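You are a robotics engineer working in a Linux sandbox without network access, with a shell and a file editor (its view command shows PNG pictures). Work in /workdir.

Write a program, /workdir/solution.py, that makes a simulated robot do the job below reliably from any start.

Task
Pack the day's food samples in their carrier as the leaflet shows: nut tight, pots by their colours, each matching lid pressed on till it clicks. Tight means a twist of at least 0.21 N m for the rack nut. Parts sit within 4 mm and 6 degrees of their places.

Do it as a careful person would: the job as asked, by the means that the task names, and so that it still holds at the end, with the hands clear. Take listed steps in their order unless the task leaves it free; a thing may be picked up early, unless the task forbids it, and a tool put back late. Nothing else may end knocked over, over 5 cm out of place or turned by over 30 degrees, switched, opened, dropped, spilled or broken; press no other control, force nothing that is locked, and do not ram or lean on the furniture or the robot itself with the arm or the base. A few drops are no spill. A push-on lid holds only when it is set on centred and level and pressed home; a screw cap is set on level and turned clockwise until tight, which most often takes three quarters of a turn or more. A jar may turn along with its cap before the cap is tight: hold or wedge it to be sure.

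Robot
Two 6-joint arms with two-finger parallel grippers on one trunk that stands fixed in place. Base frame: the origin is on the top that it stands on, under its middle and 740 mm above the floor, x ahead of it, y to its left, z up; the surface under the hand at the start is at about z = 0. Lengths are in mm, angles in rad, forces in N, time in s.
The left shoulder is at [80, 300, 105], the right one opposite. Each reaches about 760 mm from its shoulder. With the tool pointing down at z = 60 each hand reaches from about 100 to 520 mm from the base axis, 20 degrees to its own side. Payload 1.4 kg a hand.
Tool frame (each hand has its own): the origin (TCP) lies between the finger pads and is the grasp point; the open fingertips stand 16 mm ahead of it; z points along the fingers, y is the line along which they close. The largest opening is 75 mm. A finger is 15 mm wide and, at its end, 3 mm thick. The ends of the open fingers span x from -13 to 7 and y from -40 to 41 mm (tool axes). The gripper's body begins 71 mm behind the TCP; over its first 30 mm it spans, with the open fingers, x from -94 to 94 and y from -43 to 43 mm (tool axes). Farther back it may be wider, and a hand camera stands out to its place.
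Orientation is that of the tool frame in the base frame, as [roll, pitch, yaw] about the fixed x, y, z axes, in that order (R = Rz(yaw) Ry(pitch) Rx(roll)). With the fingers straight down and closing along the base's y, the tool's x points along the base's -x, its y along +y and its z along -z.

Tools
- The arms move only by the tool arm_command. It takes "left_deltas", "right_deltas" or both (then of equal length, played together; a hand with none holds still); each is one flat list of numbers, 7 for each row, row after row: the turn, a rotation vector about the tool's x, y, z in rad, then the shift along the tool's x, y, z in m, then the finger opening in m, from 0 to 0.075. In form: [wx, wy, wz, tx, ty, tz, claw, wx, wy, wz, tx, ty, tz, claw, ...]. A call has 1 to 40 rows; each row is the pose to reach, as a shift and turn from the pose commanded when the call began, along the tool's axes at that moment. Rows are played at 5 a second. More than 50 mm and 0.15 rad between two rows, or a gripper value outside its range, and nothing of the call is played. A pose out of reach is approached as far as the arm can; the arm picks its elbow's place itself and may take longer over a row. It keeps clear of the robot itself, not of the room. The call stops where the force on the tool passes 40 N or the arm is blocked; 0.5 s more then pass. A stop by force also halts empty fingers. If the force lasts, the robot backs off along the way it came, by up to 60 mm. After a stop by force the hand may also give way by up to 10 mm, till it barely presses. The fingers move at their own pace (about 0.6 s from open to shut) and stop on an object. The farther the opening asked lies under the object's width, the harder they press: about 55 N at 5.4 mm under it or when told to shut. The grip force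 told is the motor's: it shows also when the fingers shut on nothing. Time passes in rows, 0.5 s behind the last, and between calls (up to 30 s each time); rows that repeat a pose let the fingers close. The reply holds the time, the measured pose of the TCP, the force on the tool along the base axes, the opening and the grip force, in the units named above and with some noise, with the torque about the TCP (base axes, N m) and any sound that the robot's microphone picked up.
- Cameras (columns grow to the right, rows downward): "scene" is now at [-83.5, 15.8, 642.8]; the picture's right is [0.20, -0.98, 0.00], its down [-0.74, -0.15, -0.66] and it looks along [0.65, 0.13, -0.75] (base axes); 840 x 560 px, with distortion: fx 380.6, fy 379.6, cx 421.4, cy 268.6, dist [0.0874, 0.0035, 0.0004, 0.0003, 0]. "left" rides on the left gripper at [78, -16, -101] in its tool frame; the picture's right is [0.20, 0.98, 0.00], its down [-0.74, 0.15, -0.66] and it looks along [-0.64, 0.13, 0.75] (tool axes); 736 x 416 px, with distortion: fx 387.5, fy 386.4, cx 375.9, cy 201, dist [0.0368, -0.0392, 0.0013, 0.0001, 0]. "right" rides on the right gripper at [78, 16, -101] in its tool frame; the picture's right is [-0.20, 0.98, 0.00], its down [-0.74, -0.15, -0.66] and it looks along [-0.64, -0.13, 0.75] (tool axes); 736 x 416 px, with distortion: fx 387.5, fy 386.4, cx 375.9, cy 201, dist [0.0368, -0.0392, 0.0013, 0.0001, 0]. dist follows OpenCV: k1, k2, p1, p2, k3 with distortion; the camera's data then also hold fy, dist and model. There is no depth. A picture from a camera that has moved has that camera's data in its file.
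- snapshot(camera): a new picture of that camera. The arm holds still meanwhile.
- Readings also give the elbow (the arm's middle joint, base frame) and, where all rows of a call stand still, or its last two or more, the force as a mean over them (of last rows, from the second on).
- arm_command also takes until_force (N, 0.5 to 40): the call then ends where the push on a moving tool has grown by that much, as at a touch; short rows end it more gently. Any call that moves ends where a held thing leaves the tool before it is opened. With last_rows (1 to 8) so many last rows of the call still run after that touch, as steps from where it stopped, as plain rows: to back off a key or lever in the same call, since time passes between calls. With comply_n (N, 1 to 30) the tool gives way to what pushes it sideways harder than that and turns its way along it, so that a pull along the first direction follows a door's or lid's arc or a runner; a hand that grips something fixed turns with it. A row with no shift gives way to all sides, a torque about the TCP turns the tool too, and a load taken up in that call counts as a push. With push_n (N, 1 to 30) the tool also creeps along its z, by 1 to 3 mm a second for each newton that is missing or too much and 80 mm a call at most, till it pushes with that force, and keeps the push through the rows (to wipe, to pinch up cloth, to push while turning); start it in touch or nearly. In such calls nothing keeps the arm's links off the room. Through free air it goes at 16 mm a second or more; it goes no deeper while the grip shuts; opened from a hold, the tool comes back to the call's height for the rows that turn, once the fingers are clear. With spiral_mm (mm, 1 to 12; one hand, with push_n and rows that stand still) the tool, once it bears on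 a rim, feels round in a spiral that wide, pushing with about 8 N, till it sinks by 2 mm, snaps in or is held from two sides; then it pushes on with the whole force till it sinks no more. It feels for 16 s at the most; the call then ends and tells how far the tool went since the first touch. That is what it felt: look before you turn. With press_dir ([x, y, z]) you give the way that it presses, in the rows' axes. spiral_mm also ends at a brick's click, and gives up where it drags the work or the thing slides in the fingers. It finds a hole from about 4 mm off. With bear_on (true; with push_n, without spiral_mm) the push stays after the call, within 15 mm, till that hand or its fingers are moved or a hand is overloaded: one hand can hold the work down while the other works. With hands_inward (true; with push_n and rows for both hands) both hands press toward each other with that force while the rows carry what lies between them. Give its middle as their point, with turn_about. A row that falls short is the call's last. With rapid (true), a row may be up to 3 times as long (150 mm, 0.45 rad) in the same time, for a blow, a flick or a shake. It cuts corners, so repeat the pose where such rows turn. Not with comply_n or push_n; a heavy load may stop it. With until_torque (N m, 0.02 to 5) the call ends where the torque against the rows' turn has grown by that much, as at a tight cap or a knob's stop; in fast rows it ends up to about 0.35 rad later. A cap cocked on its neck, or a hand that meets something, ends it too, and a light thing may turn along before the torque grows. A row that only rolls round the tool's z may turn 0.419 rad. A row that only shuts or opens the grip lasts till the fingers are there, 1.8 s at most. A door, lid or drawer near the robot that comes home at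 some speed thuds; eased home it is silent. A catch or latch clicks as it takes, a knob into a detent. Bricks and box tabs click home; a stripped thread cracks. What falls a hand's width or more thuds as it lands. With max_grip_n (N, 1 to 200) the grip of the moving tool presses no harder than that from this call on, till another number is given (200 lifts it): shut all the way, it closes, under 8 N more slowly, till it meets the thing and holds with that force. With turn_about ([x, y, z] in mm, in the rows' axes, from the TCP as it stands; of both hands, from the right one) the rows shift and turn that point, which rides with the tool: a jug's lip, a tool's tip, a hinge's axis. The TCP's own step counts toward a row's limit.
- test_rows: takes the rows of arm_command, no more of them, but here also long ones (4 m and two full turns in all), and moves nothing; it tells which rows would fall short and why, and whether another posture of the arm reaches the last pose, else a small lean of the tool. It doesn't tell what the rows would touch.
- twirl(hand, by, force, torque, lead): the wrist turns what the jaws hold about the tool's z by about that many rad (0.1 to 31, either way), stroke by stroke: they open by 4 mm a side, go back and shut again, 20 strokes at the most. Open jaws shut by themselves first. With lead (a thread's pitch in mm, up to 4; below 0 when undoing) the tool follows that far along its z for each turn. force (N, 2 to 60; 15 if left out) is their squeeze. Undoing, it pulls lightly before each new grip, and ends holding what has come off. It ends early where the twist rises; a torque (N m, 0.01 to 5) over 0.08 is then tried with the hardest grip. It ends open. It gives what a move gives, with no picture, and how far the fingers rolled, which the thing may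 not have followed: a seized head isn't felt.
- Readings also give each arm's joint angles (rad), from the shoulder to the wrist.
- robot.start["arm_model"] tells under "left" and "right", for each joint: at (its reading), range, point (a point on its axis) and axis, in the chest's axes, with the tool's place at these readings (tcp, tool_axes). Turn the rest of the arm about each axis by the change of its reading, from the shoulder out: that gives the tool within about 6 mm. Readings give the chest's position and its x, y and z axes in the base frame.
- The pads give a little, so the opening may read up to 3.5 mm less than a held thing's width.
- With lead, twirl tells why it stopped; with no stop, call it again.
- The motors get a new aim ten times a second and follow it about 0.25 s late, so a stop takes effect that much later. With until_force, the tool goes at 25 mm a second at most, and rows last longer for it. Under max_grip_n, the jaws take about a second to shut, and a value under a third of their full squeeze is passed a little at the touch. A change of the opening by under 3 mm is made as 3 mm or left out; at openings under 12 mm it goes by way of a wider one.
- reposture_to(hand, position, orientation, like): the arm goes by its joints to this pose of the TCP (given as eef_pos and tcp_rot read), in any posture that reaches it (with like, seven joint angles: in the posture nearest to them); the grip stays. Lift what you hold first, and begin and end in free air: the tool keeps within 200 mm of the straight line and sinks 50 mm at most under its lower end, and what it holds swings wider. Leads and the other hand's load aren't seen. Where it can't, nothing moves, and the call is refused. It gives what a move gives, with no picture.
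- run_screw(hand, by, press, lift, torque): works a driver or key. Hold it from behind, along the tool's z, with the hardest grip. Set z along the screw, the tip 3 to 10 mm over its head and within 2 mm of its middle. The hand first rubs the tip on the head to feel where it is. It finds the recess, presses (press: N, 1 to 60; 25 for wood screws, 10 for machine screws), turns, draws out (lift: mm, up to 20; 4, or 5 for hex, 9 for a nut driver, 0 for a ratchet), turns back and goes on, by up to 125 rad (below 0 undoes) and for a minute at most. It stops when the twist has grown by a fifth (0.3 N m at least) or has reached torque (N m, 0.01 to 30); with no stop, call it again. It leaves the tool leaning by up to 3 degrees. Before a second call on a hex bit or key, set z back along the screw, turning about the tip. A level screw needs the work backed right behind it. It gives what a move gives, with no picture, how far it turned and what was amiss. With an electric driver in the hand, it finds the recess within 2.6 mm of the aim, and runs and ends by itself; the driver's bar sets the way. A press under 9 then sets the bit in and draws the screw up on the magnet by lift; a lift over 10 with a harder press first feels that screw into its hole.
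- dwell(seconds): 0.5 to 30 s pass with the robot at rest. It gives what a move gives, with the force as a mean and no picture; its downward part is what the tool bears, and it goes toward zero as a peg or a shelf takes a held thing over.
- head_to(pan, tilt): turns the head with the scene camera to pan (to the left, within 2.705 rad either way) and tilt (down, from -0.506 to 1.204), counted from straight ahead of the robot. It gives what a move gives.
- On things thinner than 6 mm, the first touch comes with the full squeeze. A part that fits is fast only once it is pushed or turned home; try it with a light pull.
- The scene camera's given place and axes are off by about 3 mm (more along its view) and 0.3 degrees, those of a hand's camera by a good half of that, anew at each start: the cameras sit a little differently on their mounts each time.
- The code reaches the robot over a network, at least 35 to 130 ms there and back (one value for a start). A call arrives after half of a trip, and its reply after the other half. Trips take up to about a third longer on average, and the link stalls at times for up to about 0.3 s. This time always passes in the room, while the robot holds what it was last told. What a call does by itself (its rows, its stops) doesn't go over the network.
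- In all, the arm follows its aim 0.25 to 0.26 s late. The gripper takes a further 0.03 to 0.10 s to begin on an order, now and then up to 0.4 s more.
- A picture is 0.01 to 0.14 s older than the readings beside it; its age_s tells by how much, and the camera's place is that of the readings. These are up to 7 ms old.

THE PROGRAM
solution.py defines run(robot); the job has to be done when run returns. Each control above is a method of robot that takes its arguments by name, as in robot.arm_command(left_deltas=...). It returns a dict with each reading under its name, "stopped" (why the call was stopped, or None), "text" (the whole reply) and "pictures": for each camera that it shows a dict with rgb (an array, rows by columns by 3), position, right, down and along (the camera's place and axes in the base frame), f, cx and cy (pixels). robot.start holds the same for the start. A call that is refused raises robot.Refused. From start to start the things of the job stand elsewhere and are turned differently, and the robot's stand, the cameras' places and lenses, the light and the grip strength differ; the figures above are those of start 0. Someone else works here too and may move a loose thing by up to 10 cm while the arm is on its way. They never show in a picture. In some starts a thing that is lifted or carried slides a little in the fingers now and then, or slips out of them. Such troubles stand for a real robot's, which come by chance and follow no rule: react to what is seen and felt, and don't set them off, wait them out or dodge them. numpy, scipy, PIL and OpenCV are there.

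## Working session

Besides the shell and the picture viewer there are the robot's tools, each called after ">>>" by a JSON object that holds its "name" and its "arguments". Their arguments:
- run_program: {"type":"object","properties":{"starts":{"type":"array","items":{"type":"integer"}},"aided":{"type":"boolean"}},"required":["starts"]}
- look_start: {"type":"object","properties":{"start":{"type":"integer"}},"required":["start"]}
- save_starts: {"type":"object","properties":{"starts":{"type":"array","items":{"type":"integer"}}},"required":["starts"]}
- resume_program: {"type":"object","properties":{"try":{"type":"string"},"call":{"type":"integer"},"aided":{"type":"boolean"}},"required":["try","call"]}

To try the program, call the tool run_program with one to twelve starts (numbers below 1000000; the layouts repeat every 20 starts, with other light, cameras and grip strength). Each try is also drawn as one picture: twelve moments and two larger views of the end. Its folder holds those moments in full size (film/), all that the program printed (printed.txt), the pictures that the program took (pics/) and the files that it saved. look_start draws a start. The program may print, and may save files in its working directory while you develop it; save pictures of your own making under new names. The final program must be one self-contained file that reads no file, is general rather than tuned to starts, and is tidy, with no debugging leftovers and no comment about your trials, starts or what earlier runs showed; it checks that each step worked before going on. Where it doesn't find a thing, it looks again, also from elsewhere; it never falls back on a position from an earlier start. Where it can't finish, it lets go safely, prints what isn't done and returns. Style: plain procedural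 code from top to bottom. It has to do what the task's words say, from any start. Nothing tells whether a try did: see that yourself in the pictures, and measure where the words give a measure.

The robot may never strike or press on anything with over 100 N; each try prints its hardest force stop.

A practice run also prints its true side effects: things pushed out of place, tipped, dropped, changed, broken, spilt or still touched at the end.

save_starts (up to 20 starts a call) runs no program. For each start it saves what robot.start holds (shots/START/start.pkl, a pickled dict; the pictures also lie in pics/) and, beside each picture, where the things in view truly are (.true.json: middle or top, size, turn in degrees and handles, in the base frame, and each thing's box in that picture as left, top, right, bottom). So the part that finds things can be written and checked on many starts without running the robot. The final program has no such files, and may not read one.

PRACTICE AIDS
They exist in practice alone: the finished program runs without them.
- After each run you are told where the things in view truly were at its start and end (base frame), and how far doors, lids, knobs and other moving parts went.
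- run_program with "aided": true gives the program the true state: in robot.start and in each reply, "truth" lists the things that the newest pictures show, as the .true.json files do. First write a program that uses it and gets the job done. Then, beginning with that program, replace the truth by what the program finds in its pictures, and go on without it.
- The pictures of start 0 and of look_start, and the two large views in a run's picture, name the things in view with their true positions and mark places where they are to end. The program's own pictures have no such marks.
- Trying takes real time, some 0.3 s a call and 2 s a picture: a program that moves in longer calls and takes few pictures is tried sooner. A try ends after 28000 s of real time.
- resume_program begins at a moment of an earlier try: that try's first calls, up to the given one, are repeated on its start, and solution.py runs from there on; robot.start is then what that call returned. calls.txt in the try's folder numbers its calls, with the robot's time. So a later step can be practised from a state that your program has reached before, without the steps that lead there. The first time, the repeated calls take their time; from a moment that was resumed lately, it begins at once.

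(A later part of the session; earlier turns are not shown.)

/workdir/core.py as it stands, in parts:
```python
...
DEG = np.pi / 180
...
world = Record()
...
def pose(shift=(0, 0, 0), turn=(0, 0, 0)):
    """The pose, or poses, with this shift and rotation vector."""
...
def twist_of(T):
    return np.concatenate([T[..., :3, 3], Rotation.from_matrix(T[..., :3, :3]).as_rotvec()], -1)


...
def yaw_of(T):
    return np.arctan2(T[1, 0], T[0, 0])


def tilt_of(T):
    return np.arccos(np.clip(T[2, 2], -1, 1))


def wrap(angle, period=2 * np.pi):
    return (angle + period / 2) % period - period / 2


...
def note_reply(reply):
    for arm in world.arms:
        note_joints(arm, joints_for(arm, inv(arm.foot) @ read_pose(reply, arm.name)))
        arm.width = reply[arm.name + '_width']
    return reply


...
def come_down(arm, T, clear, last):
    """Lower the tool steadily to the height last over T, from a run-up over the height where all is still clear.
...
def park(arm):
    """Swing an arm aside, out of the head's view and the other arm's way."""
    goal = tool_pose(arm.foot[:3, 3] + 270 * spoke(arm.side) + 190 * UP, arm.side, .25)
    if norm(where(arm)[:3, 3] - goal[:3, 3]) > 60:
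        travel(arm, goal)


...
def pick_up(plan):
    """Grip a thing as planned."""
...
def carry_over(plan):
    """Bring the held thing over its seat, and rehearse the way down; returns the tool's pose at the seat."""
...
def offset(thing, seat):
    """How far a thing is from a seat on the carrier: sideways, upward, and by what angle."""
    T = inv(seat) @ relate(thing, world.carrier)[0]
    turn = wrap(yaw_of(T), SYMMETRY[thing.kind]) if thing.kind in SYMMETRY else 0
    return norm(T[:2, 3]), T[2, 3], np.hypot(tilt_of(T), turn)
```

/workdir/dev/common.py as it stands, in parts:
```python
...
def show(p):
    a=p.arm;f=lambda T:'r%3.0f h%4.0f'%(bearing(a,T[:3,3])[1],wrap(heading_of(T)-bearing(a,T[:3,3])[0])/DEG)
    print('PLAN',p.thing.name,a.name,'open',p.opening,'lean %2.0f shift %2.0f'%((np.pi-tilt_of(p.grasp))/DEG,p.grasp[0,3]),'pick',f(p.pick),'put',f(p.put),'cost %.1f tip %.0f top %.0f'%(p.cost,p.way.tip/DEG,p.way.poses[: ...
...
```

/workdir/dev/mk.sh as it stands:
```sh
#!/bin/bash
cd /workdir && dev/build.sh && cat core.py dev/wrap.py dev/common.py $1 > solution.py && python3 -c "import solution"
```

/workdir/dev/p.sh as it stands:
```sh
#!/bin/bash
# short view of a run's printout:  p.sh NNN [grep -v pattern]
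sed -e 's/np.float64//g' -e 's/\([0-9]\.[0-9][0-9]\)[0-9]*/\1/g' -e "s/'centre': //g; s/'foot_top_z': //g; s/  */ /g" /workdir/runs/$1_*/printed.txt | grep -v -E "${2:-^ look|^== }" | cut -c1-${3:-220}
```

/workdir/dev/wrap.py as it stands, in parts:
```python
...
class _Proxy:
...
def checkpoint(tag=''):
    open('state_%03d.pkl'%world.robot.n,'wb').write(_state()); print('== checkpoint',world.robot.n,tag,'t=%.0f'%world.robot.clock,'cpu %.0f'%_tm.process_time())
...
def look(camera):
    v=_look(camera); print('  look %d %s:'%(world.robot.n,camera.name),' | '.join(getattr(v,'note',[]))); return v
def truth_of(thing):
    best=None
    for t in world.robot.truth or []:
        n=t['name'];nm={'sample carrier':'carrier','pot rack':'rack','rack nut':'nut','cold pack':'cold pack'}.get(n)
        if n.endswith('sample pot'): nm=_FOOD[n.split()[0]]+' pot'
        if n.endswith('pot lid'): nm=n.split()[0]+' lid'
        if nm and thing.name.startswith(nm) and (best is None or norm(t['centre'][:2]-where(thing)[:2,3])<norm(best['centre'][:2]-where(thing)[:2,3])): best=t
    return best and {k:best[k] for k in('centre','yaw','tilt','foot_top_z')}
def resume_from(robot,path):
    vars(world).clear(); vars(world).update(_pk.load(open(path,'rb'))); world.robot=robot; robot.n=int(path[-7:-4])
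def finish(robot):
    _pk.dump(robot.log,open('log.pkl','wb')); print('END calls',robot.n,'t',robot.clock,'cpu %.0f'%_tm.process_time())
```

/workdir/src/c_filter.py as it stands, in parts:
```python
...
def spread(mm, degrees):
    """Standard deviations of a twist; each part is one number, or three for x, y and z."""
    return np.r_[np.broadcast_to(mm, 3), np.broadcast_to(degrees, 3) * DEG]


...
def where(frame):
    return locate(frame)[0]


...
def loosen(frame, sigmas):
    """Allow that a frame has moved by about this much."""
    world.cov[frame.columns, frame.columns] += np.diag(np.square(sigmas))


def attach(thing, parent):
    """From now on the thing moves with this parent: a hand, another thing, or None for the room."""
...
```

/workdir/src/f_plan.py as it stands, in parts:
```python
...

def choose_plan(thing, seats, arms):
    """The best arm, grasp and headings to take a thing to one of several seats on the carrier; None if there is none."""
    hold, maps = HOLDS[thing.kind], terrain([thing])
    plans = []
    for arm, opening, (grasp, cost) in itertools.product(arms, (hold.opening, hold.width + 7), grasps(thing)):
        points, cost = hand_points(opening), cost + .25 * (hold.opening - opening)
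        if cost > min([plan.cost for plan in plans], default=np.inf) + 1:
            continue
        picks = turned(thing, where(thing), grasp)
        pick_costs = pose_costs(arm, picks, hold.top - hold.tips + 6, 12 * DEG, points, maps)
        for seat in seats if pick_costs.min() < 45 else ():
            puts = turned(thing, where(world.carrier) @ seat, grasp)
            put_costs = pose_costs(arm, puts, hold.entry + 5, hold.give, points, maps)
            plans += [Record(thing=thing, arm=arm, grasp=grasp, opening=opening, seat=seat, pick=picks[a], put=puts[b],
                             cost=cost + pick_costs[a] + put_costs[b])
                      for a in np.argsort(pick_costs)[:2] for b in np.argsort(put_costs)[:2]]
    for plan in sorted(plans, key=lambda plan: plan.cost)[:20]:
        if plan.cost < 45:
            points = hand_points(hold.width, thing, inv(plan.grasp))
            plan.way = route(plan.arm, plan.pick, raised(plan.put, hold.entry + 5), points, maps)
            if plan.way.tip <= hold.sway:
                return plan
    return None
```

>>> {"name": "run_program", "arguments": {"starts": [0,1,15], "aided": true}}

```text
start 0: the program ran to its end; ended at 301 s after 100 calls; force stops 0; side effects: none; picture: runs/013_start0/film.png
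truly, at the start (base frame, mm): sample carrier middle [282.0, 60.0, 53.0], turned -82.0 degrees; cold pack middle [253.0, 309.0, 15.0], turned -92.0 degrees; cold pack middle [325.0, 306.0, 15.0], turned -92.0 degrees; pot rack middle [441.0, 311.0, 33.0], turned 85.0 degrees; lentil sample pot middle [381.0, -260.0, 37.0], turned -92.0 degrees; omelette sample pot middle [254.0, -176.0, 37.0], turned -92.0 degrees; salad sample pot middle [384.0, -180.0, 37.0], turned -92.0 degrees; custard sample pot middle [251.0, -256.0, 37.0], turned -92.0 degrees; rack nut middle [237.0, -108.0, 11.0], turned -100.0 degrees; red pot lid middle [320.0, -138.0, 10.0], turned -92.0 degrees; blue pot lid middle [455.0, -133.0, 10.0], turned -92.0 degrees; green pot lid middle [451.0, -263.0, 10.0], turned -92.0 degrees; yellow pot lid middle [317.0, -223.0, 10.0], turned -92.0 degrees; cold pack tray middle [365.0, 305.0, 6.0], turned -92.0 degrees; sample pot tray middle [358.0, -189.0, 5.0], turned -92.0 degrees; red napkin middle [323.0, -445.0, 25.0], its own corners [[270.0, -353.0, 6.0], [270.0, -498.0, 7.0], [350.0, -537.0, 49.0], [384.0, -357.0, 6.0]], 35% lying open
truly, at the end (base frame, mm): sample carrier middle [282.0, 60.0, 53.0], turned -82.0 degrees; cold pack middle [242.0, 55.0, 21.0], turned -82.0 degrees; cold pack middle [321.0, 66.0, 21.0], turned 98.0 degrees; pot rack middle [281.0, 61.0, 71.0], turned 98.0 degrees; lentil sample pot middle [381.0, -260.0, 37.0], turned -92.0 degrees; omelette sample pot middle [254.0, -176.0, 37.0], turned -92.0 degrees; salad sample pot middle [384.0, -180.0, 37.0], turned -92.0 degrees; custard sample pot middle [251.0, -256.0, 37.0], turned -92.0 degrees; rack nut middle [237.0, -108.0, 11.0], turned -100.0 degrees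; red pot lid middle [320.0, -138.0, 10.0], turned -92.0 degrees; blue pot lid middle [455.0, -133.0, 10.0], turned -92.0 degrees; green pot lid middle [451.0, -263.0, 10.0], turned -92.0 degrees; yellow pot lid middle [317.0, -223.0, 10.0], turned -92.0 degrees; red napkin middle [323.0, -445.0, 25.0], its own corners [[270.0, -353.0, 6.0], [270.0, -498.0, 7.0], [350.0, -537.0, 49.0], [384.0, -357.0, 6.0]], 35% lying open; cane basket middle [295.0, -428.0, 20.0], turned -90.0 degrees; cold pack tray middle [365.0, 305.0, 6.0], turned -92.0 degrees
, 105.0]}
== checkpoint 76 placed t=246 cpu 51
PLAN rack left open 46 lean  5 shift -0 pick r384 h -51 put r329 h  10 cost 0.6 tip 0 top 145
  look 78 left: rack 0.97/0.7 0.6,0.1 | blid 1.00/0.4 0.4,0.1
  look 80 left: rack 0.92/0.7 0.6,0.1
    rehearse at 40: track [-1.7  1.4  5. ] miss [-1.7  1.9  5.1] rot [ 0.2 -0.   0.2] trim [-1.  4. -2.  1. -2.  1.]
  look 82 left: rack 0.89/0.7 0.4,0.1
    rehearse at 0: track [ 0.6 -0.5  0.4] miss [ 0.7 -0.1  0.5] rot [0.2 0.  0. ] trim [ 1.  2.  3. -2.  1.  3.]
  gripped 21.1 [  0.23  -0.57  -0.49  -0.35  -0.06 179.97]
== checkpoint 83 gripped t=266 cpu 53
  look 85 left: rack 0.86/0.6 0.5,0.2 | rpot 0.77/1.0 0.3,0.0 | bpot 0.92/0.6 0.2,0.0 | gpot 0.83/1.0 0.0,0.0 | glid 1.00/0.5 0.1,0.0 | ylid 0.98/0.9 0.1,0.0 | nut 1.00/0.7 0.0,0.0 | ptray 1.00/0.3 0.2,0.1
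  look 87 left: rack 0.86/0.6 0.0,0.0 | rpot 0.70/0.8 1.1,0.0 | bpot 0.87/0.6 0.1,0.0 | gpot 0.80/1.0 0.0,0.0 | glid 1.00/0.4 0.1,0.0 | ylid 0.98/1.0 0.0,0.0 | nut 0.98/0.7 0.1,0.0
    rehearse at 67: track [ 0.6  0.7 -3. ] miss [ 0.4  1.2 -3.1] rot [ 0.4  0.3 -0.2] trim [ 0. -9.  4. -2.  1. -3.]
  look 89 left: rack 0.89/0.6 0.0,0.0 | rpot 0.68/0.8 0.4,0.0 | bpot 0.86/0.5 0.1,0.0 | gpot 0.80/1.0 0.0,0.0 | glid 1.00/0.3 0.0,0.0 | ylid 1.00/1.0 0.0,0.0 | nut 0.97/0.6 0.0,0.0
    rehearse at 60: track [-0.7 -0.7 -1.4] miss [-0.7 -0.5 -1.4] rot [-0.1 -0.1  0.1] trim [ 2. -4. -8.  7.  2. -0.]
  in hand [  -0.29   -0.35   -0.38    0.39    0.31 -179.92] {'centre': [281.0, 60.0, 129.0], 'yaw': 98.0, 'tilt': 0, 'foot_top_z': [108.0, 149.0]} {'centre': [282.0, 60.0, 53.0], 'yaw': -82.0, 'tilt': 0, 'foot_top_z': [0.0, 105.0]}
== checkpoint 89 over t=281 cpu 56
  lower_in left 0.39340715419366745 off [0.38 0.62 0.39]
  left 0.39340715419366745
  look 96 left: rack 0.85/0.5 0.0,0.0 | rlid 1.00/1.0 1.5,0.1 | ylid 1.00/1.0 0.2,0.0 | nut 0.95/0.7 0.1,0.0
   (np.float64(0.554599662079278), np.float64(0.4360364613969381), np.float64(0.0019354834046921244))
  look 100 left: rack 0.98/0.6 0.6,0.3 | rpot 0.69/0.8 1.2,0.1 | bpot 0.90/0.6 0.1,0.0 | rlid 0.98/1.0 0.1,0.0 | ylid 1.00/1.0 0.0,0.0 | nut 0.97/1.0 0.0,0.0 | ptray 0.85/0.3 0.1,0.0
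  offset (np.float64(0.7814621195515359), np.float64(0.049925949252425994), np.float64(0.0045668931840331444)) {'centre': [281.0, 61.0, 71.0], 'yaw': 98.0, 'tilt': 0, 'foot_top_z': [50.0, 91.0]} {'centre': [282.0, 60.0, 53.0], 'yaw': -82.0, 'tilt': 0, 'foot_top_z': [0.0, 105.0]}
== checkpoint 100 placed t=300 cpu 57
END calls 100 t 300.5 cpu 57

start 1: the program ran to its end; ended at 316 s after 102 calls; force stops 0; side effects: none; picture: runs/013_start1/film.png
truly, at the start (base frame, mm): sample carrier middle [279.0, 32.0, 53.0], turned -84.0 degrees; cold pack middle [171.0, 272.0, 15.0], turned -90.0 degrees; cold pack middle [243.0, 272.0, 15.0], turned -90.0 degrees; pot rack middle [353.0, 271.0, 33.0], turned -90.0 degrees; lentil sample pot middle [333.0, -289.0, 37.0], turned -88.0 degrees; omelette sample pot middle [200.0, -215.0, 37.0], turned -88.0 degrees; salad sample pot middle [330.0, -209.0, 37.0], turned -88.0 degrees; custard sample pot middle [203.0, -295.0, 37.0], turned -88.0 degrees; rack nut middle [212.0, -159.0, 11.0], turned 38.0 degrees; red pot lid middle [291.0, -143.0, 10.0], turned 170.0 degrees; blue pot lid middle [397.0, -156.0, 10.0], turned -88.0 degrees; green pot lid middle [420.0, -254.0, 10.0], turned 82.0 degrees; yellow pot lid middle [267.0, -257.0, 10.0], turned -88.0 degrees; cold pack tray middle [283.0, 271.0, 6.0], turned -90.0 degrees; sample pot tray middle [305.0, -220.0, 5.0], turned -88.0 degrees; teal t-shirt middle [407.0, 509.0, 48.0], its own corners (two of the hem, then the upper outer ends) [[416.0, 415.0, 8.0], [389.0, 519.0, 6.0], [536.0, 428.0, 16.0], [348.0, 440.0, 5.0]], the middle of its top edge [440.0, 619.0, 9.0], 12% lying open
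truly, at the end (base frame, mm): sample carrier middle [279.0, 32.0, 53.0], turned -84.0 degrees; cold pack middle [239.0, 28.0, 21.0], turned -84.0 degrees; cold pack middle [318.0, 34.0, 21.0], turned 96.0 degrees; pot rack middle [279.0, 31.0, 71.0], turned -84.0 degrees; lentil sample pot middle [333.0, -289.0, 37.0], turned -88.0 degrees; omelette sample pot middle [200.0, -215.0, 37.0], turned -88.0 degrees; salad sample pot middle [330.0, -209.0, 37.0], turned -88.0 degrees; custard sample pot middle [203.0, -295.0, 37.0], turned -88.0 degrees; rack nut middle [212.0, -159.0, 11.0], turned 38.0 degrees; red pot lid middle [291.0, -143.0, 10.0], turned 170.0 degrees; blue pot lid middle [397.0, -156.0, 10.0], turned -88.0 degrees; green pot lid middle [420.0, -254.0, 10.0], turned 82.0 degrees; yellow pot lid middle [267.0, -257.0, 10.0], turned -88.0 degrees; red napkin middle [273.0, -495.0, 25.0], its own corners [[220.0, -403.0, 6.0], [220.0, -548.0, 7.0], [300.0, -587.0, 49.0], [334.0, -407.0, 6.0]], 35% lying open; cane basket middle [245.0, -478.0, 20.0], turned -90.0 degrees; cold pack tray middle [283.0, 271.0, 6.0], turned -90.0 degrees
, 'yaw': -84.0, 'tilt': 0, 'foot_top_z': [0.0, 105.0]}
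== checkpoint 78 placed t=262 cpu 50
PLAN rack left open 46 lean  5 shift -0 pick r293 h -40 put r343 h  12 cost 0.6 tip 0 top 145
  look 80 left: carrier 0.87/0.3 0.6,0.1 | rack 0.97/0.7 0.1,0.1 | cp1 0.95/0.6 0.2,0.1
  look 82 left: rack 0.94/0.7 0.7,0.1 | cp1 1.00/0.3 0.6,0.1
    rehearse at 40: track [-1.   2.   1.5] miss [-0.9  2.6  1.6] rot [0.4 0.1 0.2] trim [-4.  1. -2.  2. -2. -3.]
  look 84 left: rack 0.88/0.7 0.2,0.1
    rehearse at 0: track [-0.6 -0.8  1.1] miss [-0.7 -0.9  0.9] rot [ 0.1  0.2 -0. ] trim [-2.  1.  2. -5. -2.  0.]
  gripped 21.2 [ -0.51   0.6   -1.04  -0.21  -0.23 179.99]
== checkpoint 85 gripped t=282 cpu 52
  look 87 left: rack 0.86/0.6 0.9,0.3 | rpot 0.75/0.9 1.0,0.0 | gpot 0.85/0.8 0.1,0.0 | glid 0.98/0.8 0.1,0.0 | ylid 0.96/0.8 0.0,0.1 | nut 0.97/1.0 0.3,0.0
  look 89 left: rack 0.87/0.6 0.0,0.0 | rpot 0.73/0.9 0.7,0.0 | gpot 0.89/0.8 0.2,0.0 | glid 0.98/0.8 0.1,0.0 | ylid 0.98/1.0 0.1,0.0 | nut 0.97/1.0 0.1,0.0
    rehearse at 67: track [ 1.   0.6 -2.4] miss [ 1.   0.9 -2.5] rot [ 0.1 -0.2  0.1] trim [-2. -0. -5.  5.  1.  0.]
  look 91 left: rack 0.86/0.6 0.0,0.0 | rpot 0.73/0.9 0.4,0.0 | gpot 0.88/0.9 0.0,0.0 | glid 0.98/0.7 0.0,0.0 | ylid 0.98/0.9 0.0,0.0 | nut 0.95/1.0 0.1,0.0
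    rehearse at 60: track [ 0.4  0.8 -2.1] miss [ 0.3  0.7 -2.2] rot [ 0.2  0.4 -0.1] trim [-5. -8. -4.  4. -1. -5.]
  in hand [  -0.1    -0.12   -0.78    0.28    0.45 -179.76] {'centre': [279.0, 32.0, 128.0], 'yaw': -84.0, 'tilt': 1, 'foot_top_z': [106.0, 150.0]} {'centre': [279.0, 32.0, 53.0], 'yaw': -84.0, 'tilt': 0, 'foot_top_z': [0.0, 105.0]}
== checkpoint 91 over t=297 cpu 55
  lower_in left 0.7924972640225718 off [-0.45 -0.54  0.79]
  left 0.7924972640225718
  look 98 left: rack 0.91/0.5 0.0,0.0 | gpot 0.93/0.4 0.4,0.1 | rlid 0.94/0.6 0.2,0.0 | glid 0.94/0.3 0.0,0.0 | ylid 0.93/0.5 0.0,0.1
   (np.float64(0.33045448282418954), np.float64(0.6537000629142256), np.float64(0.004182387257609684))
  look 102 left: rack 0.94/0.6 1.0,0.3 | rpot 0.73/0.9 0.3,0.0 | gpot 0.89/0.8 0.1,0.0 | rlid 0.98/0.9 0.2,0.0 | ylid 0.98/1.0 0.0,0.0 | nut 0.95/1.0 0.1,0.0
  offset (np.float64(0.42704349314310364), np.float64(0.2360897790126586), np.float64(0.0017617405872666254)) {'centre': [279.0, 31.0, 71.0], 'yaw': -84.0, 'tilt': 0, 'foot_top_z': [50.0, 91.0]} {'centre': [279.0, 32.0, 53.0], 'yaw': -84.0, 'tilt': 0, 'foot_top_z': [0.0, 105.0]}
== checkpoint 102 placed t=316 cpu 56
END calls 102 t 316.2 cpu 56

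start 15: the program ran to its end; ended at 312 s after 106 calls; force stops 0; side effects: none; picture: runs/013_start15/film.png
truly, at the start (base frame, mm): sample carrier middle [381.0, 19.0, 53.0], turned -178.0 degrees; cold pack middle [231.0, 268.0, 15.0], turned -88.0 degrees; cold pack middle [303.0, 270.0, 15.0], turned -88.0 degrees; pot rack middle [413.0, 275.0, 33.0], turned -88.0 degrees; lentil sample pot middle [382.0, -288.0, 37.0], turned -85.0 degrees; omelette sample pot middle [245.0, -219.0, 37.0], turned -85.0 degrees; salad sample pot middle [375.0, -208.0, 37.0], turned -85.0 degrees; custard sample pot middle [252.0, -299.0, 37.0], turned -85.0 degrees; rack nut middle [240.0, -154.0, 11.0], turned -85.0 degrees; red pot lid middle [307.0, -174.0, 10.0], turned -85.0 degrees; blue pot lid middle [440.0, -152.0, 10.0], turned -85.0 degrees; green pot lid middle [452.0, -281.0, 10.0], turned -85.0 degrees; yellow pot lid middle [314.0, -258.0, 10.0], turned -85.0 degrees; cold pack tray middle [343.0, 272.0, 6.0], turned -88.0 degrees; sample pot tray middle [351.0, -220.0, 5.0], turned -85.0 degrees; teal t-shirt middle [457.0, 509.0, 48.0], its own corners (two of the hem, then the upper outer ends) [[466.0, 415.0, 8.0], [439.0, 519.0, 6.0], [586.0, 428.0, 16.0], [398.0, 440.0, 5.0]], the middle of its top edge [490.0, 619.0, 9.0], 12% lying open
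truly, at the end (base frame, mm): sample carrier middle [381.0, 19.0, 53.0], turned -178.0 degrees; cold pack middle [382.0, -21.0, 21.0], turned 2.0 degrees; cold pack middle [379.0, 59.0, 21.0], turned 2.0 degrees; pot rack middle [381.0, 19.0, 71.0], turned -179.0 degrees; lentil sample pot middle [382.0, -288.0, 37.0], turned -85.0 degrees; omelette sample pot middle [245.0, -219.0, 37.0], turned -85.0 degrees; salad sample pot middle [375.0, -208.0, 37.0], turned -85.0 degrees; custard sample pot middle [252.0, -299.0, 37.0], turned -85.0 degrees; rack nut middle [240.0, -154.0, 11.0], turned -85.0 degrees; red pot lid middle [307.0, -174.0, 10.0], turned -85.0 degrees; blue pot lid middle [440.0, -152.0, 10.0], turned -85.0 degrees; green pot lid middle [452.0, -281.0, 10.0], turned -85.0 degrees; yellow pot lid middle [314.0, -258.0, 10.0], turned -85.0 degrees; red napkin middle [323.0, -495.0, 25.0], its own corners [[270.0, -403.0, 6.0], [270.0, -548.0, 7.0], [350.0, -587.0, 49.0], [384.0, -407.0, 6.0]], 35% lying open; cane basket middle [295.0, -478.0, 20.0], turned -90.0 degrees; leaflet middle [638.0, -5.0, 133.0], turned -92.0 degrees
8 left: rack 0.83/0.7 0.8,0.1
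    rehearse at 0: track [ 1.9 -0.3  1.3] miss [1.3 0.1 1. ] rot [-0.1 -0.2  0.1] trim [-1. -3.  3.  0.  0.  4.]
  gripped 20.5 [  0.39  -1.35  -0.99   0.17   0.35 179.94]
== checkpoint 89 gripped t=277 cpu 53
  look 91 left: rack 0.83/0.6 0.3,0.5 | rpot 0.77/0.3 0.6,0.0 | bpot 0.80/0.9 0.3,0.1 | gpot 0.79/0.5 0.1,0.0 | ypot 0.75/0.9 0.1,0.0 | ylid 0.97/0.5 0.1,0.0 | ptray 0.96/0.3 0.2,0.1
  look 93 left: rack 0.85/0.6 0.1,0.1 | bpot 0.77/1.0 1.0,0.1 | gpot 0.94/0.4 0.2,0.0 | ypot 0.75/0.9 0.1,0.0 | ylid 1.00/1.0 0.1,0.0 | ptray 0.97/0.3 0.1,0.0
    rehearse at 67: track [ -1.4  -0.1 -10.5] miss [ -1.2   0.6 -10.6] rot [1.  1.1 0.1] trim [ -0. -17. -16.   7.   1.   6.]
  look 95 left: rack 0.85/0.6 0.0,0.0 | bpot 0.82/1.0 0.1,0.0 | gpot 0.92/0.5 0.1,0.0 | ypot 0.75/0.9 0.1,0.0 | ylid 1.00/1.0 0.0,0.0 | ptray 1.00/0.3 0.1,0.0
    rehearse at 60: track [-0.9  0.6  1.9] miss [-1.   0.6  1.9] rot [0.2 0.1 0. ] trim [ -1. -19.  -5.  -5.   4.   5.]
  look 97 left: rack 0.88/0.6 0.0,0.0 | rpot 0.78/0.3 0.5,0.1 | bpot 0.78/1.0 0.2,0.0 | gpot 0.92/0.5 0.1,0.0 | ypot 0.75/0.9 0.1,0.0 | ylid 1.00/0.8 0.0,0.0 | ptray 1.00/0.3 0.1,0.0
    rehearse at 60: track [0.4 0.1 2.7] miss [0.3 0.  2.6] rot [-0.4 -0.4 -0.2] trim [ -2. -13.  -7.  -2.   2.   2.]
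  in hand [  0.23  -1.05  -1.07   0.2    0.15 179.44] {'centre': [381.0, 19.0, 133.0], 'yaw': -179.0, 'tilt': 0, 'foot_top_z': [112.0, 154.0]} {'centre': [381.0, 19.0, 53.0], 'yaw': -178.0, 'tilt': 0, 'foot_top_z': [0.0, 105.0]}
== checkpoint 97 over t=296 cpu 56
  lower_in left 1.0197901171931676 off [0.3  0.3  1.02]
  left 1.0197901171931676
  look 102 left: rack 0.80/0.5 0.0,0.0 | bpot 0.89/0.9 0.8,0.1 | ypot 0.87/0.5 0.1,0.0 | rlid 1.00/0.9 0.0,0.0 | ylid 1.00/1.0 0.0,0.0 | nut 0.98/1.0 0.0,0.0 | ptray 0.96/0.3 0.1,0.0
   (np.float64(0.32942438022416476), np.float64(0.6442673011739402), np.float64(0.003956238670800495))
  look 106 left: rack 0.91/0.5 0.8,0.3 | bpot 0.79/1.0 0.3,0.0 | ypot 0.75/0.9 0.0,0.0 | rlid 0.98/1.0 0.1,0.0 | blid 0.98/1.0 0.2,0.0 | glid 1.00/0.6 0.1,0.0 | ylid 1.00/1.0 0.0,0.0 | nut 0.97/1.0 0.0,0.0 | ptray 0.95/0.7 0.2,0.0
  offset (np.float64(0.43310145962896407), np.float64(0.37645515656829787), np.float64(0.0057150415359182825)) {'centre': [381.0, 19.0, 71.0], 'yaw': -179.0, 'tilt': 0, 'foot_top_z': [50.0, 91.0]} {'centre': [381.0, 19.0, 53.0], 'yaw': -178.0, 'tilt': 0, 'foot_top_z': [0.0, 105.0]}
== checkpoint 106 placed t=312 cpu 58
END calls 106 t 311.6 cpu 58
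```

```bash
cd /workdir && python3 - <<'E'
p='/workdir/dev/wrap.py';s=open(p).read()
s=s.replace("_FOOD={","_print=print\ndef print(*a,**k):\n    k.pop('file',None)\n    with open('dev.txt','a') as f: _print(*a,file=f,**k)\ndef _err(): print(_tb.format_exc());_print(_tb.format_exc()[-700:])\n_FOOD={",1)
open(p,'w').write(s)
p='/workdir/src/f_plan.py';s=open(p).read()
s=s.replace("def choose_plan(thing, seats, arms):","def choose_plan(thing, seats, arms):")
open(p,'w').write(s)
E
sed -i 's#/printed.txt#/dev.txt#' dev/p.sh
cat >> dev/common.py <<'E'
def tr(*ths):
    for th in ths: print('   truth',th.name,truth_of(th),'est',(where(th)[:3,3]).round(1),'yaw %.1f'%(yaw_of(where(th))/DEG))
def ft(arm,r): print('   F',r[arm.name+'_force'],'M',r[arm.name+'_ft_torque'],'w',r[arm.name+'_width'],'ff',r[arm.name+'_finger_force'],'q',arm.q.round(3),'tcp',where(arm)[:3,3].round(1))
E
cat > dev/x5.py <<'E'
_grasps=grasps
def grasps(th): return [(g,c) for g,c in _grasps(th) if tilt_of(g)>3.1]
def run(robot):
    robot=_Proxy(robot)
    try:
        resume_from(robot,'/workdir/runs/013_start0/state_100.pkl')
        th=world.nut;seat=pose((0,0,91))
        p=choose_plan(th,[seat],world.arms);show(p);arm=p.arm
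        park(world.left if arm is world.right else world.right)
        pick_up(p);print('  gripped',arm.width,twist_of(p.grasp@th.T)/spread(1,1));checkpoint('gripped')
        T=carry_over(p);print('  in hand',twist_of(p.grasp@th.T)/spread(1,1));tr(th,world.carrier);checkpoint('over')
        come_down(arm,T,19,8);look(arm.camera);print(offset(th,seat));tr(th,world.carrier);checkpoint('on')
        for k in range(3):
            r=note_reply(robot.twirl(hand=arm.name,by=6.3,force=15,lead=1.25,torque=.3));ft(arm,r)
            if k==0: attach(th,world.carrier);arm.held=None
            loosen(th,spread(2,1));loosen(world.carrier,spread((2,2,0),(0,0,2)))
            look(arm.camera);print(offset(th,seat));tr(th,world.carrier);checkpoint('twirl')
    except Exception: _err()
    finish(robot)
E
dev/mk.sh dev/x5.py
```

```text
(no output)
```

>>> {"name": "resume_program", "arguments": {"try": "013_start0", "call": 100, "aided": true}}

```text
start 0: the program ran to its end; ended at 478 s after 21 calls; force stops 0; side effects: pot rack is still touched; rack nut is still touched; picture: runs/014_start0/film.png
truly, at the start (base frame, mm): sample carrier middle [282.0, 60.0, 53.0], turned -82.0 degrees; cold pack middle [253.0, 309.0, 15.0], turned -92.0 degrees; cold pack middle [325.0, 306.0, 15.0], turned -92.0 degrees; pot rack middle [441.0, 311.0, 33.0], turned 85.0 degrees; lentil sample pot middle [381.0, -260.0, 37.0], turned -92.0 degrees; omelette sample pot middle [254.0, -176.0, 37.0], turned -92.0 degrees; salad sample pot middle [384.0, -180.0, 37.0], turned -92.0 degrees; custard sample pot middle [251.0, -256.0, 37.0], turned -92.0 degrees; rack nut middle [237.0, -108.0, 11.0], turned -100.0 degrees; red pot lid middle [320.0, -138.0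, 10.0], turned -92.0 degrees; blue pot lid middle [455.0, -133.0, 10.0], turned -92.0 degrees; green pot lid middle [451.0, -263.0, 10.0], turned -92.0 degrees; yellow pot lid middle [317.0, -223.0, 10.0], turned -92.0 degrees; cold pack tray middle [365.0, 305.0, 6.0], turned -92.0 degrees; sample pot tray middle [358.0, -189.0, 5.0], turned -92.0 degrees; red napkin middle [323.0, -445.0, 25.0], its own corners [[270.0, -353.0, 6.0], [270.0, -498.0, 7.0], [350.0, -537.0, 49.0], [384.0, -357.0, 6.0]], 35% lying open
truly, at the end (base frame, mm): sample carrier middle [282.0, 60.0, 53.0], turned -82.0 degrees; cold pack middle [242.0, 55.0, 21.0], turned -82.0 degrees; cold pack middle [321.0, 66.0, 21.0], turned 98.0 degrees; pot rack middle [282.0, 61.0, 71.0], turned 98.0 degrees; lentil sample pot middle [381.0, -260.0, 37.0], turned -92.0 degrees; omelette sample pot middle [254.0, -176.0, 37.0], turned -92.0 degrees; salad sample pot middle [384.0, -180.0, 37.0], turned -92.0 degrees; custard sample pot middle [251.0, -256.0, 37.0], turned -92.0 degrees; rack nut middle [282.0, 60.0, 105.0], turned 107.0 degrees; red pot lid middle [320.0, -138.0, 10.0], turned -92.0 degrees; blue pot lid middle [455.0, -133.0, 10.0], turned -92.0 degrees; green pot lid middle [451.0, -263.0, 10.0], turned -92.0 degrees; yellow pot lid middle [317.0, -223.0, 10.0], turned -92.0 degrees; red napkin middle [323.0, -445.0, 25.0], its own corners [[270.0, -353.0, 6.0], [270.0, -498.0, 7.0], [350.0, -537.0, 49.0], [384.0, -357.0, 6.0]], 35% lying open; cane basket middle [295.0, -428.0, 20.0], turned -90.0 degrees; cold pack tray middle [365.0, 305.0, 6.0], turned -92.0 degrees
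```

```bash
cd /workdir; dev/p.sh 014 'XXX' 330
```

```text
PLAN nut left open 42 lean 0 shift -0 pick r447 h 75 put r329 h 55 cost 2.5 tip 2 top 137
 look 102 left: rack 0.92/0.4 0.8,0.2 | rpot 0.82/0.6 0.6,0.0 | bpot 0.77/1.0 0.2,0.0 | gpot 0.81/0.3 0.1,0.0 | rlid 1.00/0.6 0.1,0.0 | glid 1.00/0.6 0.2,0.0 | ylid 0.97/0.5 0.0,0.0 | nut 0.90/1.0 0.1,0.0 | ptray 1.00/0.4 0.1,0.0
 look 104 left: bpot 0.76/1.0 0.5,0.1 | rlid 0.95/0.3 0.1,0.0 | ylid 1.00/0.4 0.1,0.0 | nut 0.92/1.0 0.1,0.0 | ptray 1.00/0.3 0.2,0.1
 rehearse at 20: track [0.7 1.6 5. ] miss [0.6 1.9 4.9] rot [-0.4 -0.1 0. ] trim [-2. 2. 2. -1. -1. -5.]
 look 106 left: bpot 0.82/0.6 0.5,0.1 | nut 0.91/0.9 0.2,0.0
 rehearse at 0: track [ 0.1 -1.1 1.7] miss [ 0.3 -1.2 2. ] rot [-0.1 0.1 0.2] trim [-1. 4. 5. -6. -3. 0.]
 gripped 25.9 [ 1.04 0.11 -1.95 -0.26 -0.07 149.67]
== checkpoint 107 gripped t=318 cpu 3
 look 109 left: rack 0.97/0.6 0.8,0.1 | rlid 0.94/0.3 0.2,0.0 | blid 0.98/1.0 0.2,0.0 | nut 0.80/0.7 0.4,0.3 | ptray 1.00/0.3 1.3,0.2
 look 111 left: rack 0.96/0.5 0.1,0.1 | rlid 0.82/0.3 0.4,0.0 | blid 0.98/1.0 0.3,0.1 | nut 0.73/0.7 0.1,0.1 | ptray 0.96/0.3 0.1,0.1
 rehearse at 26: track [ 1. 1.4 -3.5] miss [ 1.1 1.2 -3. ] rot [0.3 0.3 0.1] trim [-3. -6. 3. -1. -2. -1.]
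 look 113 left: rack 0.95/0.5 0.3,0.0 | rlid 0.83/0.3 0.1,0.0 | blid 0.98/1.0 0.1,0.0 | !!nut 0.60/0.7 0.0,0.0 | ptray 0.88/0.3 0.0,0.0
 rehearse at 19: track [-0.3 -0.9 0.3] miss [-0.4 -0.7 0.2] rot [ 0. -0. -0.] trim [-0. -3. 1. -0. -2. -0.]
 in hand [ 1.33 0.05 -1.83 -0.29 -0.52 149.67]
 truth nut {[282.0, 60.0, 117.0], 'yaw': -101.0, 'tilt': 0, [110.0, 124.0]} est [284.3 59.9 110.1] yaw 157.9
 truth carrier {[282.0, 60.0, 53.0], 'yaw': -82.0, 'tilt': 0, [0.0, 105.0]} est [285.1 60. -0.2] yaw -81.7
== checkpoint 113 over t=332 cpu 6
 look 115 left: rack 0.94/0.5 0.2,0.0 | rlid 0.81/0.3 0.2,0.0 | blid 1.00/0.8 0.0,0.0 | !!nut 0.47/0.8 0.0,0.0 | ptray 0.96/0.3 0.1,0.0
((0.29), (7.50), (0.00))
 truth nut {[282.0, 60.0, 105.0], 'yaw': -101.0, 'tilt': 0, [98.0, 113.0]} est [284.6 60.2 98.4] yaw 158.1
 truth carrier {[282.0, 60.0, 53.0], 'yaw': -82.0, 'tilt': 0, [0.0, 105.0]} est [285. 60.1 -0.1] yaw -81.7
== checkpoint 115 on t=336 cpu 7
 [116 twirl t=405] None | fingers rolled: 2.82 / strokes: 4
 F [1.2, -0.7, 1.0] M [0.01, 0.07, 0.04] w 74.7 ff 0.0 q [-0.94 0.14 1.58 1.44 0.03 2.05] tcp [281.7 59.9 88.7]
 look 117 left: fingers 0.91/1.0 0.0,0.0 | rack 0.74/0.5 0.4,0.2 | bpot 0.79/0.4 0.1,0.0 | rlid 1.00/0.3 0.2,0.0 | !!nut 0.39/0.3 0.0,0.0
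((4.81), (-22.66), (0.01))
 truth nut {[282.0, 60.0, 105.0], 'yaw': 102.0, 'tilt': 0, [98.0, 112.0]} est [280.5 59.5 68.2] yaw -22.0
 truth carrier {[282.0, 60.0, 53.0], 'yaw': -82.0, 'tilt': 0, [0.0, 105.0]} est [285.3 59.9 -0.2] yaw -82.0
== checkpoint 117 twirl t=405 cpu 7
 [118 twirl t=440] the arm has no room for the strokes | fingers rolled: 0.05 / strokes: 3 / stopped: the arm has no room for the strokes
 F [3.0, -2.7, 1.0] M [-0.09, 0.01, 0.05] w 23.7 ff 12.7 q [-0.95 0.16 1.59 1.43 0.02 2.05] tcp [278. 59.4 77.9]
 look 119 left: rack 0.86/0.5 0.9,0.3
((4.81), (-22.69), (0.01))
 truth nut {[282.0, 60.0, 105.0], 'yaw': 105.0, 'tilt': 0, [98.0, 112.0]} est [279.6 59.1 68.1] yaw -22.2
 truth carrier {[282.0, 60.0, 53.0], 'yaw': -82.0, 'tilt': 0, [0.0, 105.0]} est [284.5 59.5 -0.2] yaw -82.2
== checkpoint 119 twirl t=440 cpu 8
 [120 twirl t=478] the arm has no room for the strokes | fingers rolled: 0.05 / strokes: 3 / stopped: the arm has no room for the strokes
 F [3.3, -2.9, 1.5] M [-0.17, -0.08, 0.05] w 23.3 ff 14.2 q [-0.96 0.16 1.62 1.39 -0. 2.04] tcp [282.1 59.6 71.9]
 look 121 left: rack 0.84/0.5 0.4,0.1
((4.81), (-22.69), (0.01))
 truth nut {[282.0, 60.0, 105.0], 'yaw': 107.0, 'tilt': 0, [98.0, 112.0]} est [279.9 58.7 68.1] yaw -22.2
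 truth carrier {[282.0, 60.0, 53.0], 'yaw': -82.0, 'tilt': 0, [0.0, 105.0]} est [284.7 59.1 -0.2] yaw -82.2
== checkpoint 121 twirl t=478 cpu 8
END calls 121 t 477.7 cpu 8
```

```bash
cd /workdir && ls -la . src dev runs && wc -l src/*.py
```

```text
.:
total 164
drwxr-xr-x  9 agent agent  4096 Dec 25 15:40 .
drwxr-xr-x 22 root  root   4096 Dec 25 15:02 ..
-rw-r--r--  1 agent agent 58737 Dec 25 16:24 core.py
drwxr-xr-x  2 agent agent  4096 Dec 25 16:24 dev
drwxr-xr-x  2 agent agent  4096 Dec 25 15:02 pics
drwxr-xr-x 17 agent agent  4096 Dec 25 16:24 runs
drwxr-xr-x 22 agent agent  4096 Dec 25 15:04 shots
-rw-r--r--  1 agent agent 65239 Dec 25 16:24 solution.py
drwxr-xr-x  2 agent agent  4096 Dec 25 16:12 src
drwxr-xr-x  3 agent agent  4096 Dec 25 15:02 start0
drwxr-xr-x  2 agent agent  4096 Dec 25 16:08 v

dev:
total 180
drwxr-xr-x 2 agent agent  4096 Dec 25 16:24 .
drwxr-xr-x 9 agent agent  4096 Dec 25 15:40 ..
-rw-r--r-- 1 agent agent  1749 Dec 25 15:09 base.py
-rwxr-xr-x 1 agent agent    78 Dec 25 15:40 build.sh
-rw-r--r-- 1 agent agent  1449 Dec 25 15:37 c1.py
-rw-r--r-- 1 agent agent 28769 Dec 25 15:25 cal.pkl
-rw-r--r-- 1 agent agent  2762 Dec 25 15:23 cal.py
-rw-r--r-- 1 agent agent  4165 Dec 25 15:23 cal2.py
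-rw-r--r-- 1 agent agent  1987 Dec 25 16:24 common.py
-rw-r--r-- 1 agent agent   546 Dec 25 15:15 f1.py
-rw-r--r-- 1 agent agent  2370 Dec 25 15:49 f2.py
-rw-r--r-- 1 agent agent  2194 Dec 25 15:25 k1.py
-rw-r--r-- 1 agent agent  1623 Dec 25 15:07 kin.py
-rw-r--r-- 1 agent agent  1205 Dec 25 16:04 layouts.py
-rw-r--r-- 1 agent agent  3060 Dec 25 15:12 m1.py
-rw-r--r-- 1 agent agent  1529 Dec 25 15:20 m2.py
-rw-r--r-- 1 agent agent  1194 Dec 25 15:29 m3.py
-rwxr-xr-x 1 agent agent   130 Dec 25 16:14 mk.sh
-rw-r--r-- 1 agent agent   545 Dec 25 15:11 mont.py
-rwxr-xr-x 1 agent agent   272 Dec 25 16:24 p.sh
-rw-r--r-- 1 agent agent  2756 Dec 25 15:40 t1.py
-rw-r--r-- 1 agent agent  1037 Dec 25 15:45 t2.py
-rw-r--r-- 1 agent agent   592 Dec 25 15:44 t3.py
-rw-r--r-- 1 agent agent  1683 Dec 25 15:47 t4.py
-rw-r--r-- 1 agent agent   978 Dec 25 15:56 t5.py
-rw-r--r-- 1 agent agent   959 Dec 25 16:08 t6.py
-rw-r--r-- 1 agent agent  1671 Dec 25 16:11 t7.py
-rw-r--r-- 1 agent agent   694 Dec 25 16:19 t8.py
-rw-r--r-- 1 agent agent  7584 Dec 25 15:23 vis0.py
-rw-r--r-- 1 agent agent  3406 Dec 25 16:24 wrap.py
-rw-r--r-- 1 agent agent  2063 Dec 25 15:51 x1.py
-rw-r--r-- 1 agent agent   770 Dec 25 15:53 x2.py
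-rw-r--r-- 1 agent agent  1381 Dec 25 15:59 x3.py
-rw-r--r-- 1 agent agent  1283 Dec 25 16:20 x4.py
-rw-r--r-- 1 agent agent  1109 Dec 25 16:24 x5.py
-rw-r--r-- 1 agent agent   859 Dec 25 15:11 zoom.py

runs:
total 68
drwxr-xr-x 17 agent agent 4096 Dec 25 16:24 .
drwxr-xr-x  9 agent agent 4096 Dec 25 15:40 ..
drwxr-xr-x  3 agent agent 4096 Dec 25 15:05 002_start3
drwxr-xr-x  4 agent agent 4096 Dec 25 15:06 003_start0
drwxr-xr-x  4 agent agent 4096 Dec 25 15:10 004_start0
drwxr-xr-x  4 agent agent 4096 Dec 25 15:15 005_start0
drwxr-xr-x  4 agent agent 4096 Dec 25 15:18 006_start0
drwxr-xr-x  4 agent agent 4096 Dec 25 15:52 007_start0
drwxr-xr-x  3 agent agent 4096 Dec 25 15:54 008_start0
drwxr-xr-x  3 agent agent 4096 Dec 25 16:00 009_start0
drwxr-xr-x  4 agent agent 4096 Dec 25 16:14 010_start0
drwxr-xr-x  4 agent agent 4096 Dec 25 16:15 011_start0
drwxr-xr-x  4 agent agent 4096 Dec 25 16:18 012_start0
drwxr-xr-x  4 agent agent 4096 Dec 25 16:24 013_start0
drwxr-xr-x  4 agent agent 4096 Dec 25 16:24 013_start1
drwxr-xr-x  4 agent agent 4096 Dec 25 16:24 013_start15
drwxr-xr-x  4 agent agent 4096 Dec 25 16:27 014_start0

src:
total 80
drwxr-xr-x 2 agent agent  4096 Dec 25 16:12 .
drwxr-xr-x 9 agent agent  4096 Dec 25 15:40 ..
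-rw-r--r-- 1 agent agent  2568 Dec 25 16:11 a_head.py
-rw-r--r-- 1 agent agent 11382 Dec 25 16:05 b_shapes.py
-rw-r--r-- 1 agent agent  9387 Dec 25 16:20 c_filter.py
-rw-r--r-- 1 agent agent 14886 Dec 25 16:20 d_vision.py
-rw-r--r-- 1 agent agent  6506 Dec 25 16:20 e_move.py
-rw-r--r-- 1 agent agent  9173 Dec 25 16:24 f_plan.py
-rw-r--r-- 1 agent agent  4835 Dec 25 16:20 g_job.py
   85 src/a_head.py
  211 src/b_shapes.py
  201 src/c_filter.py
  296 src/d_vision.py
  158 src/e_move.py
  159 src/f_plan.py
  125 src/g_job.py
 1235 total
```

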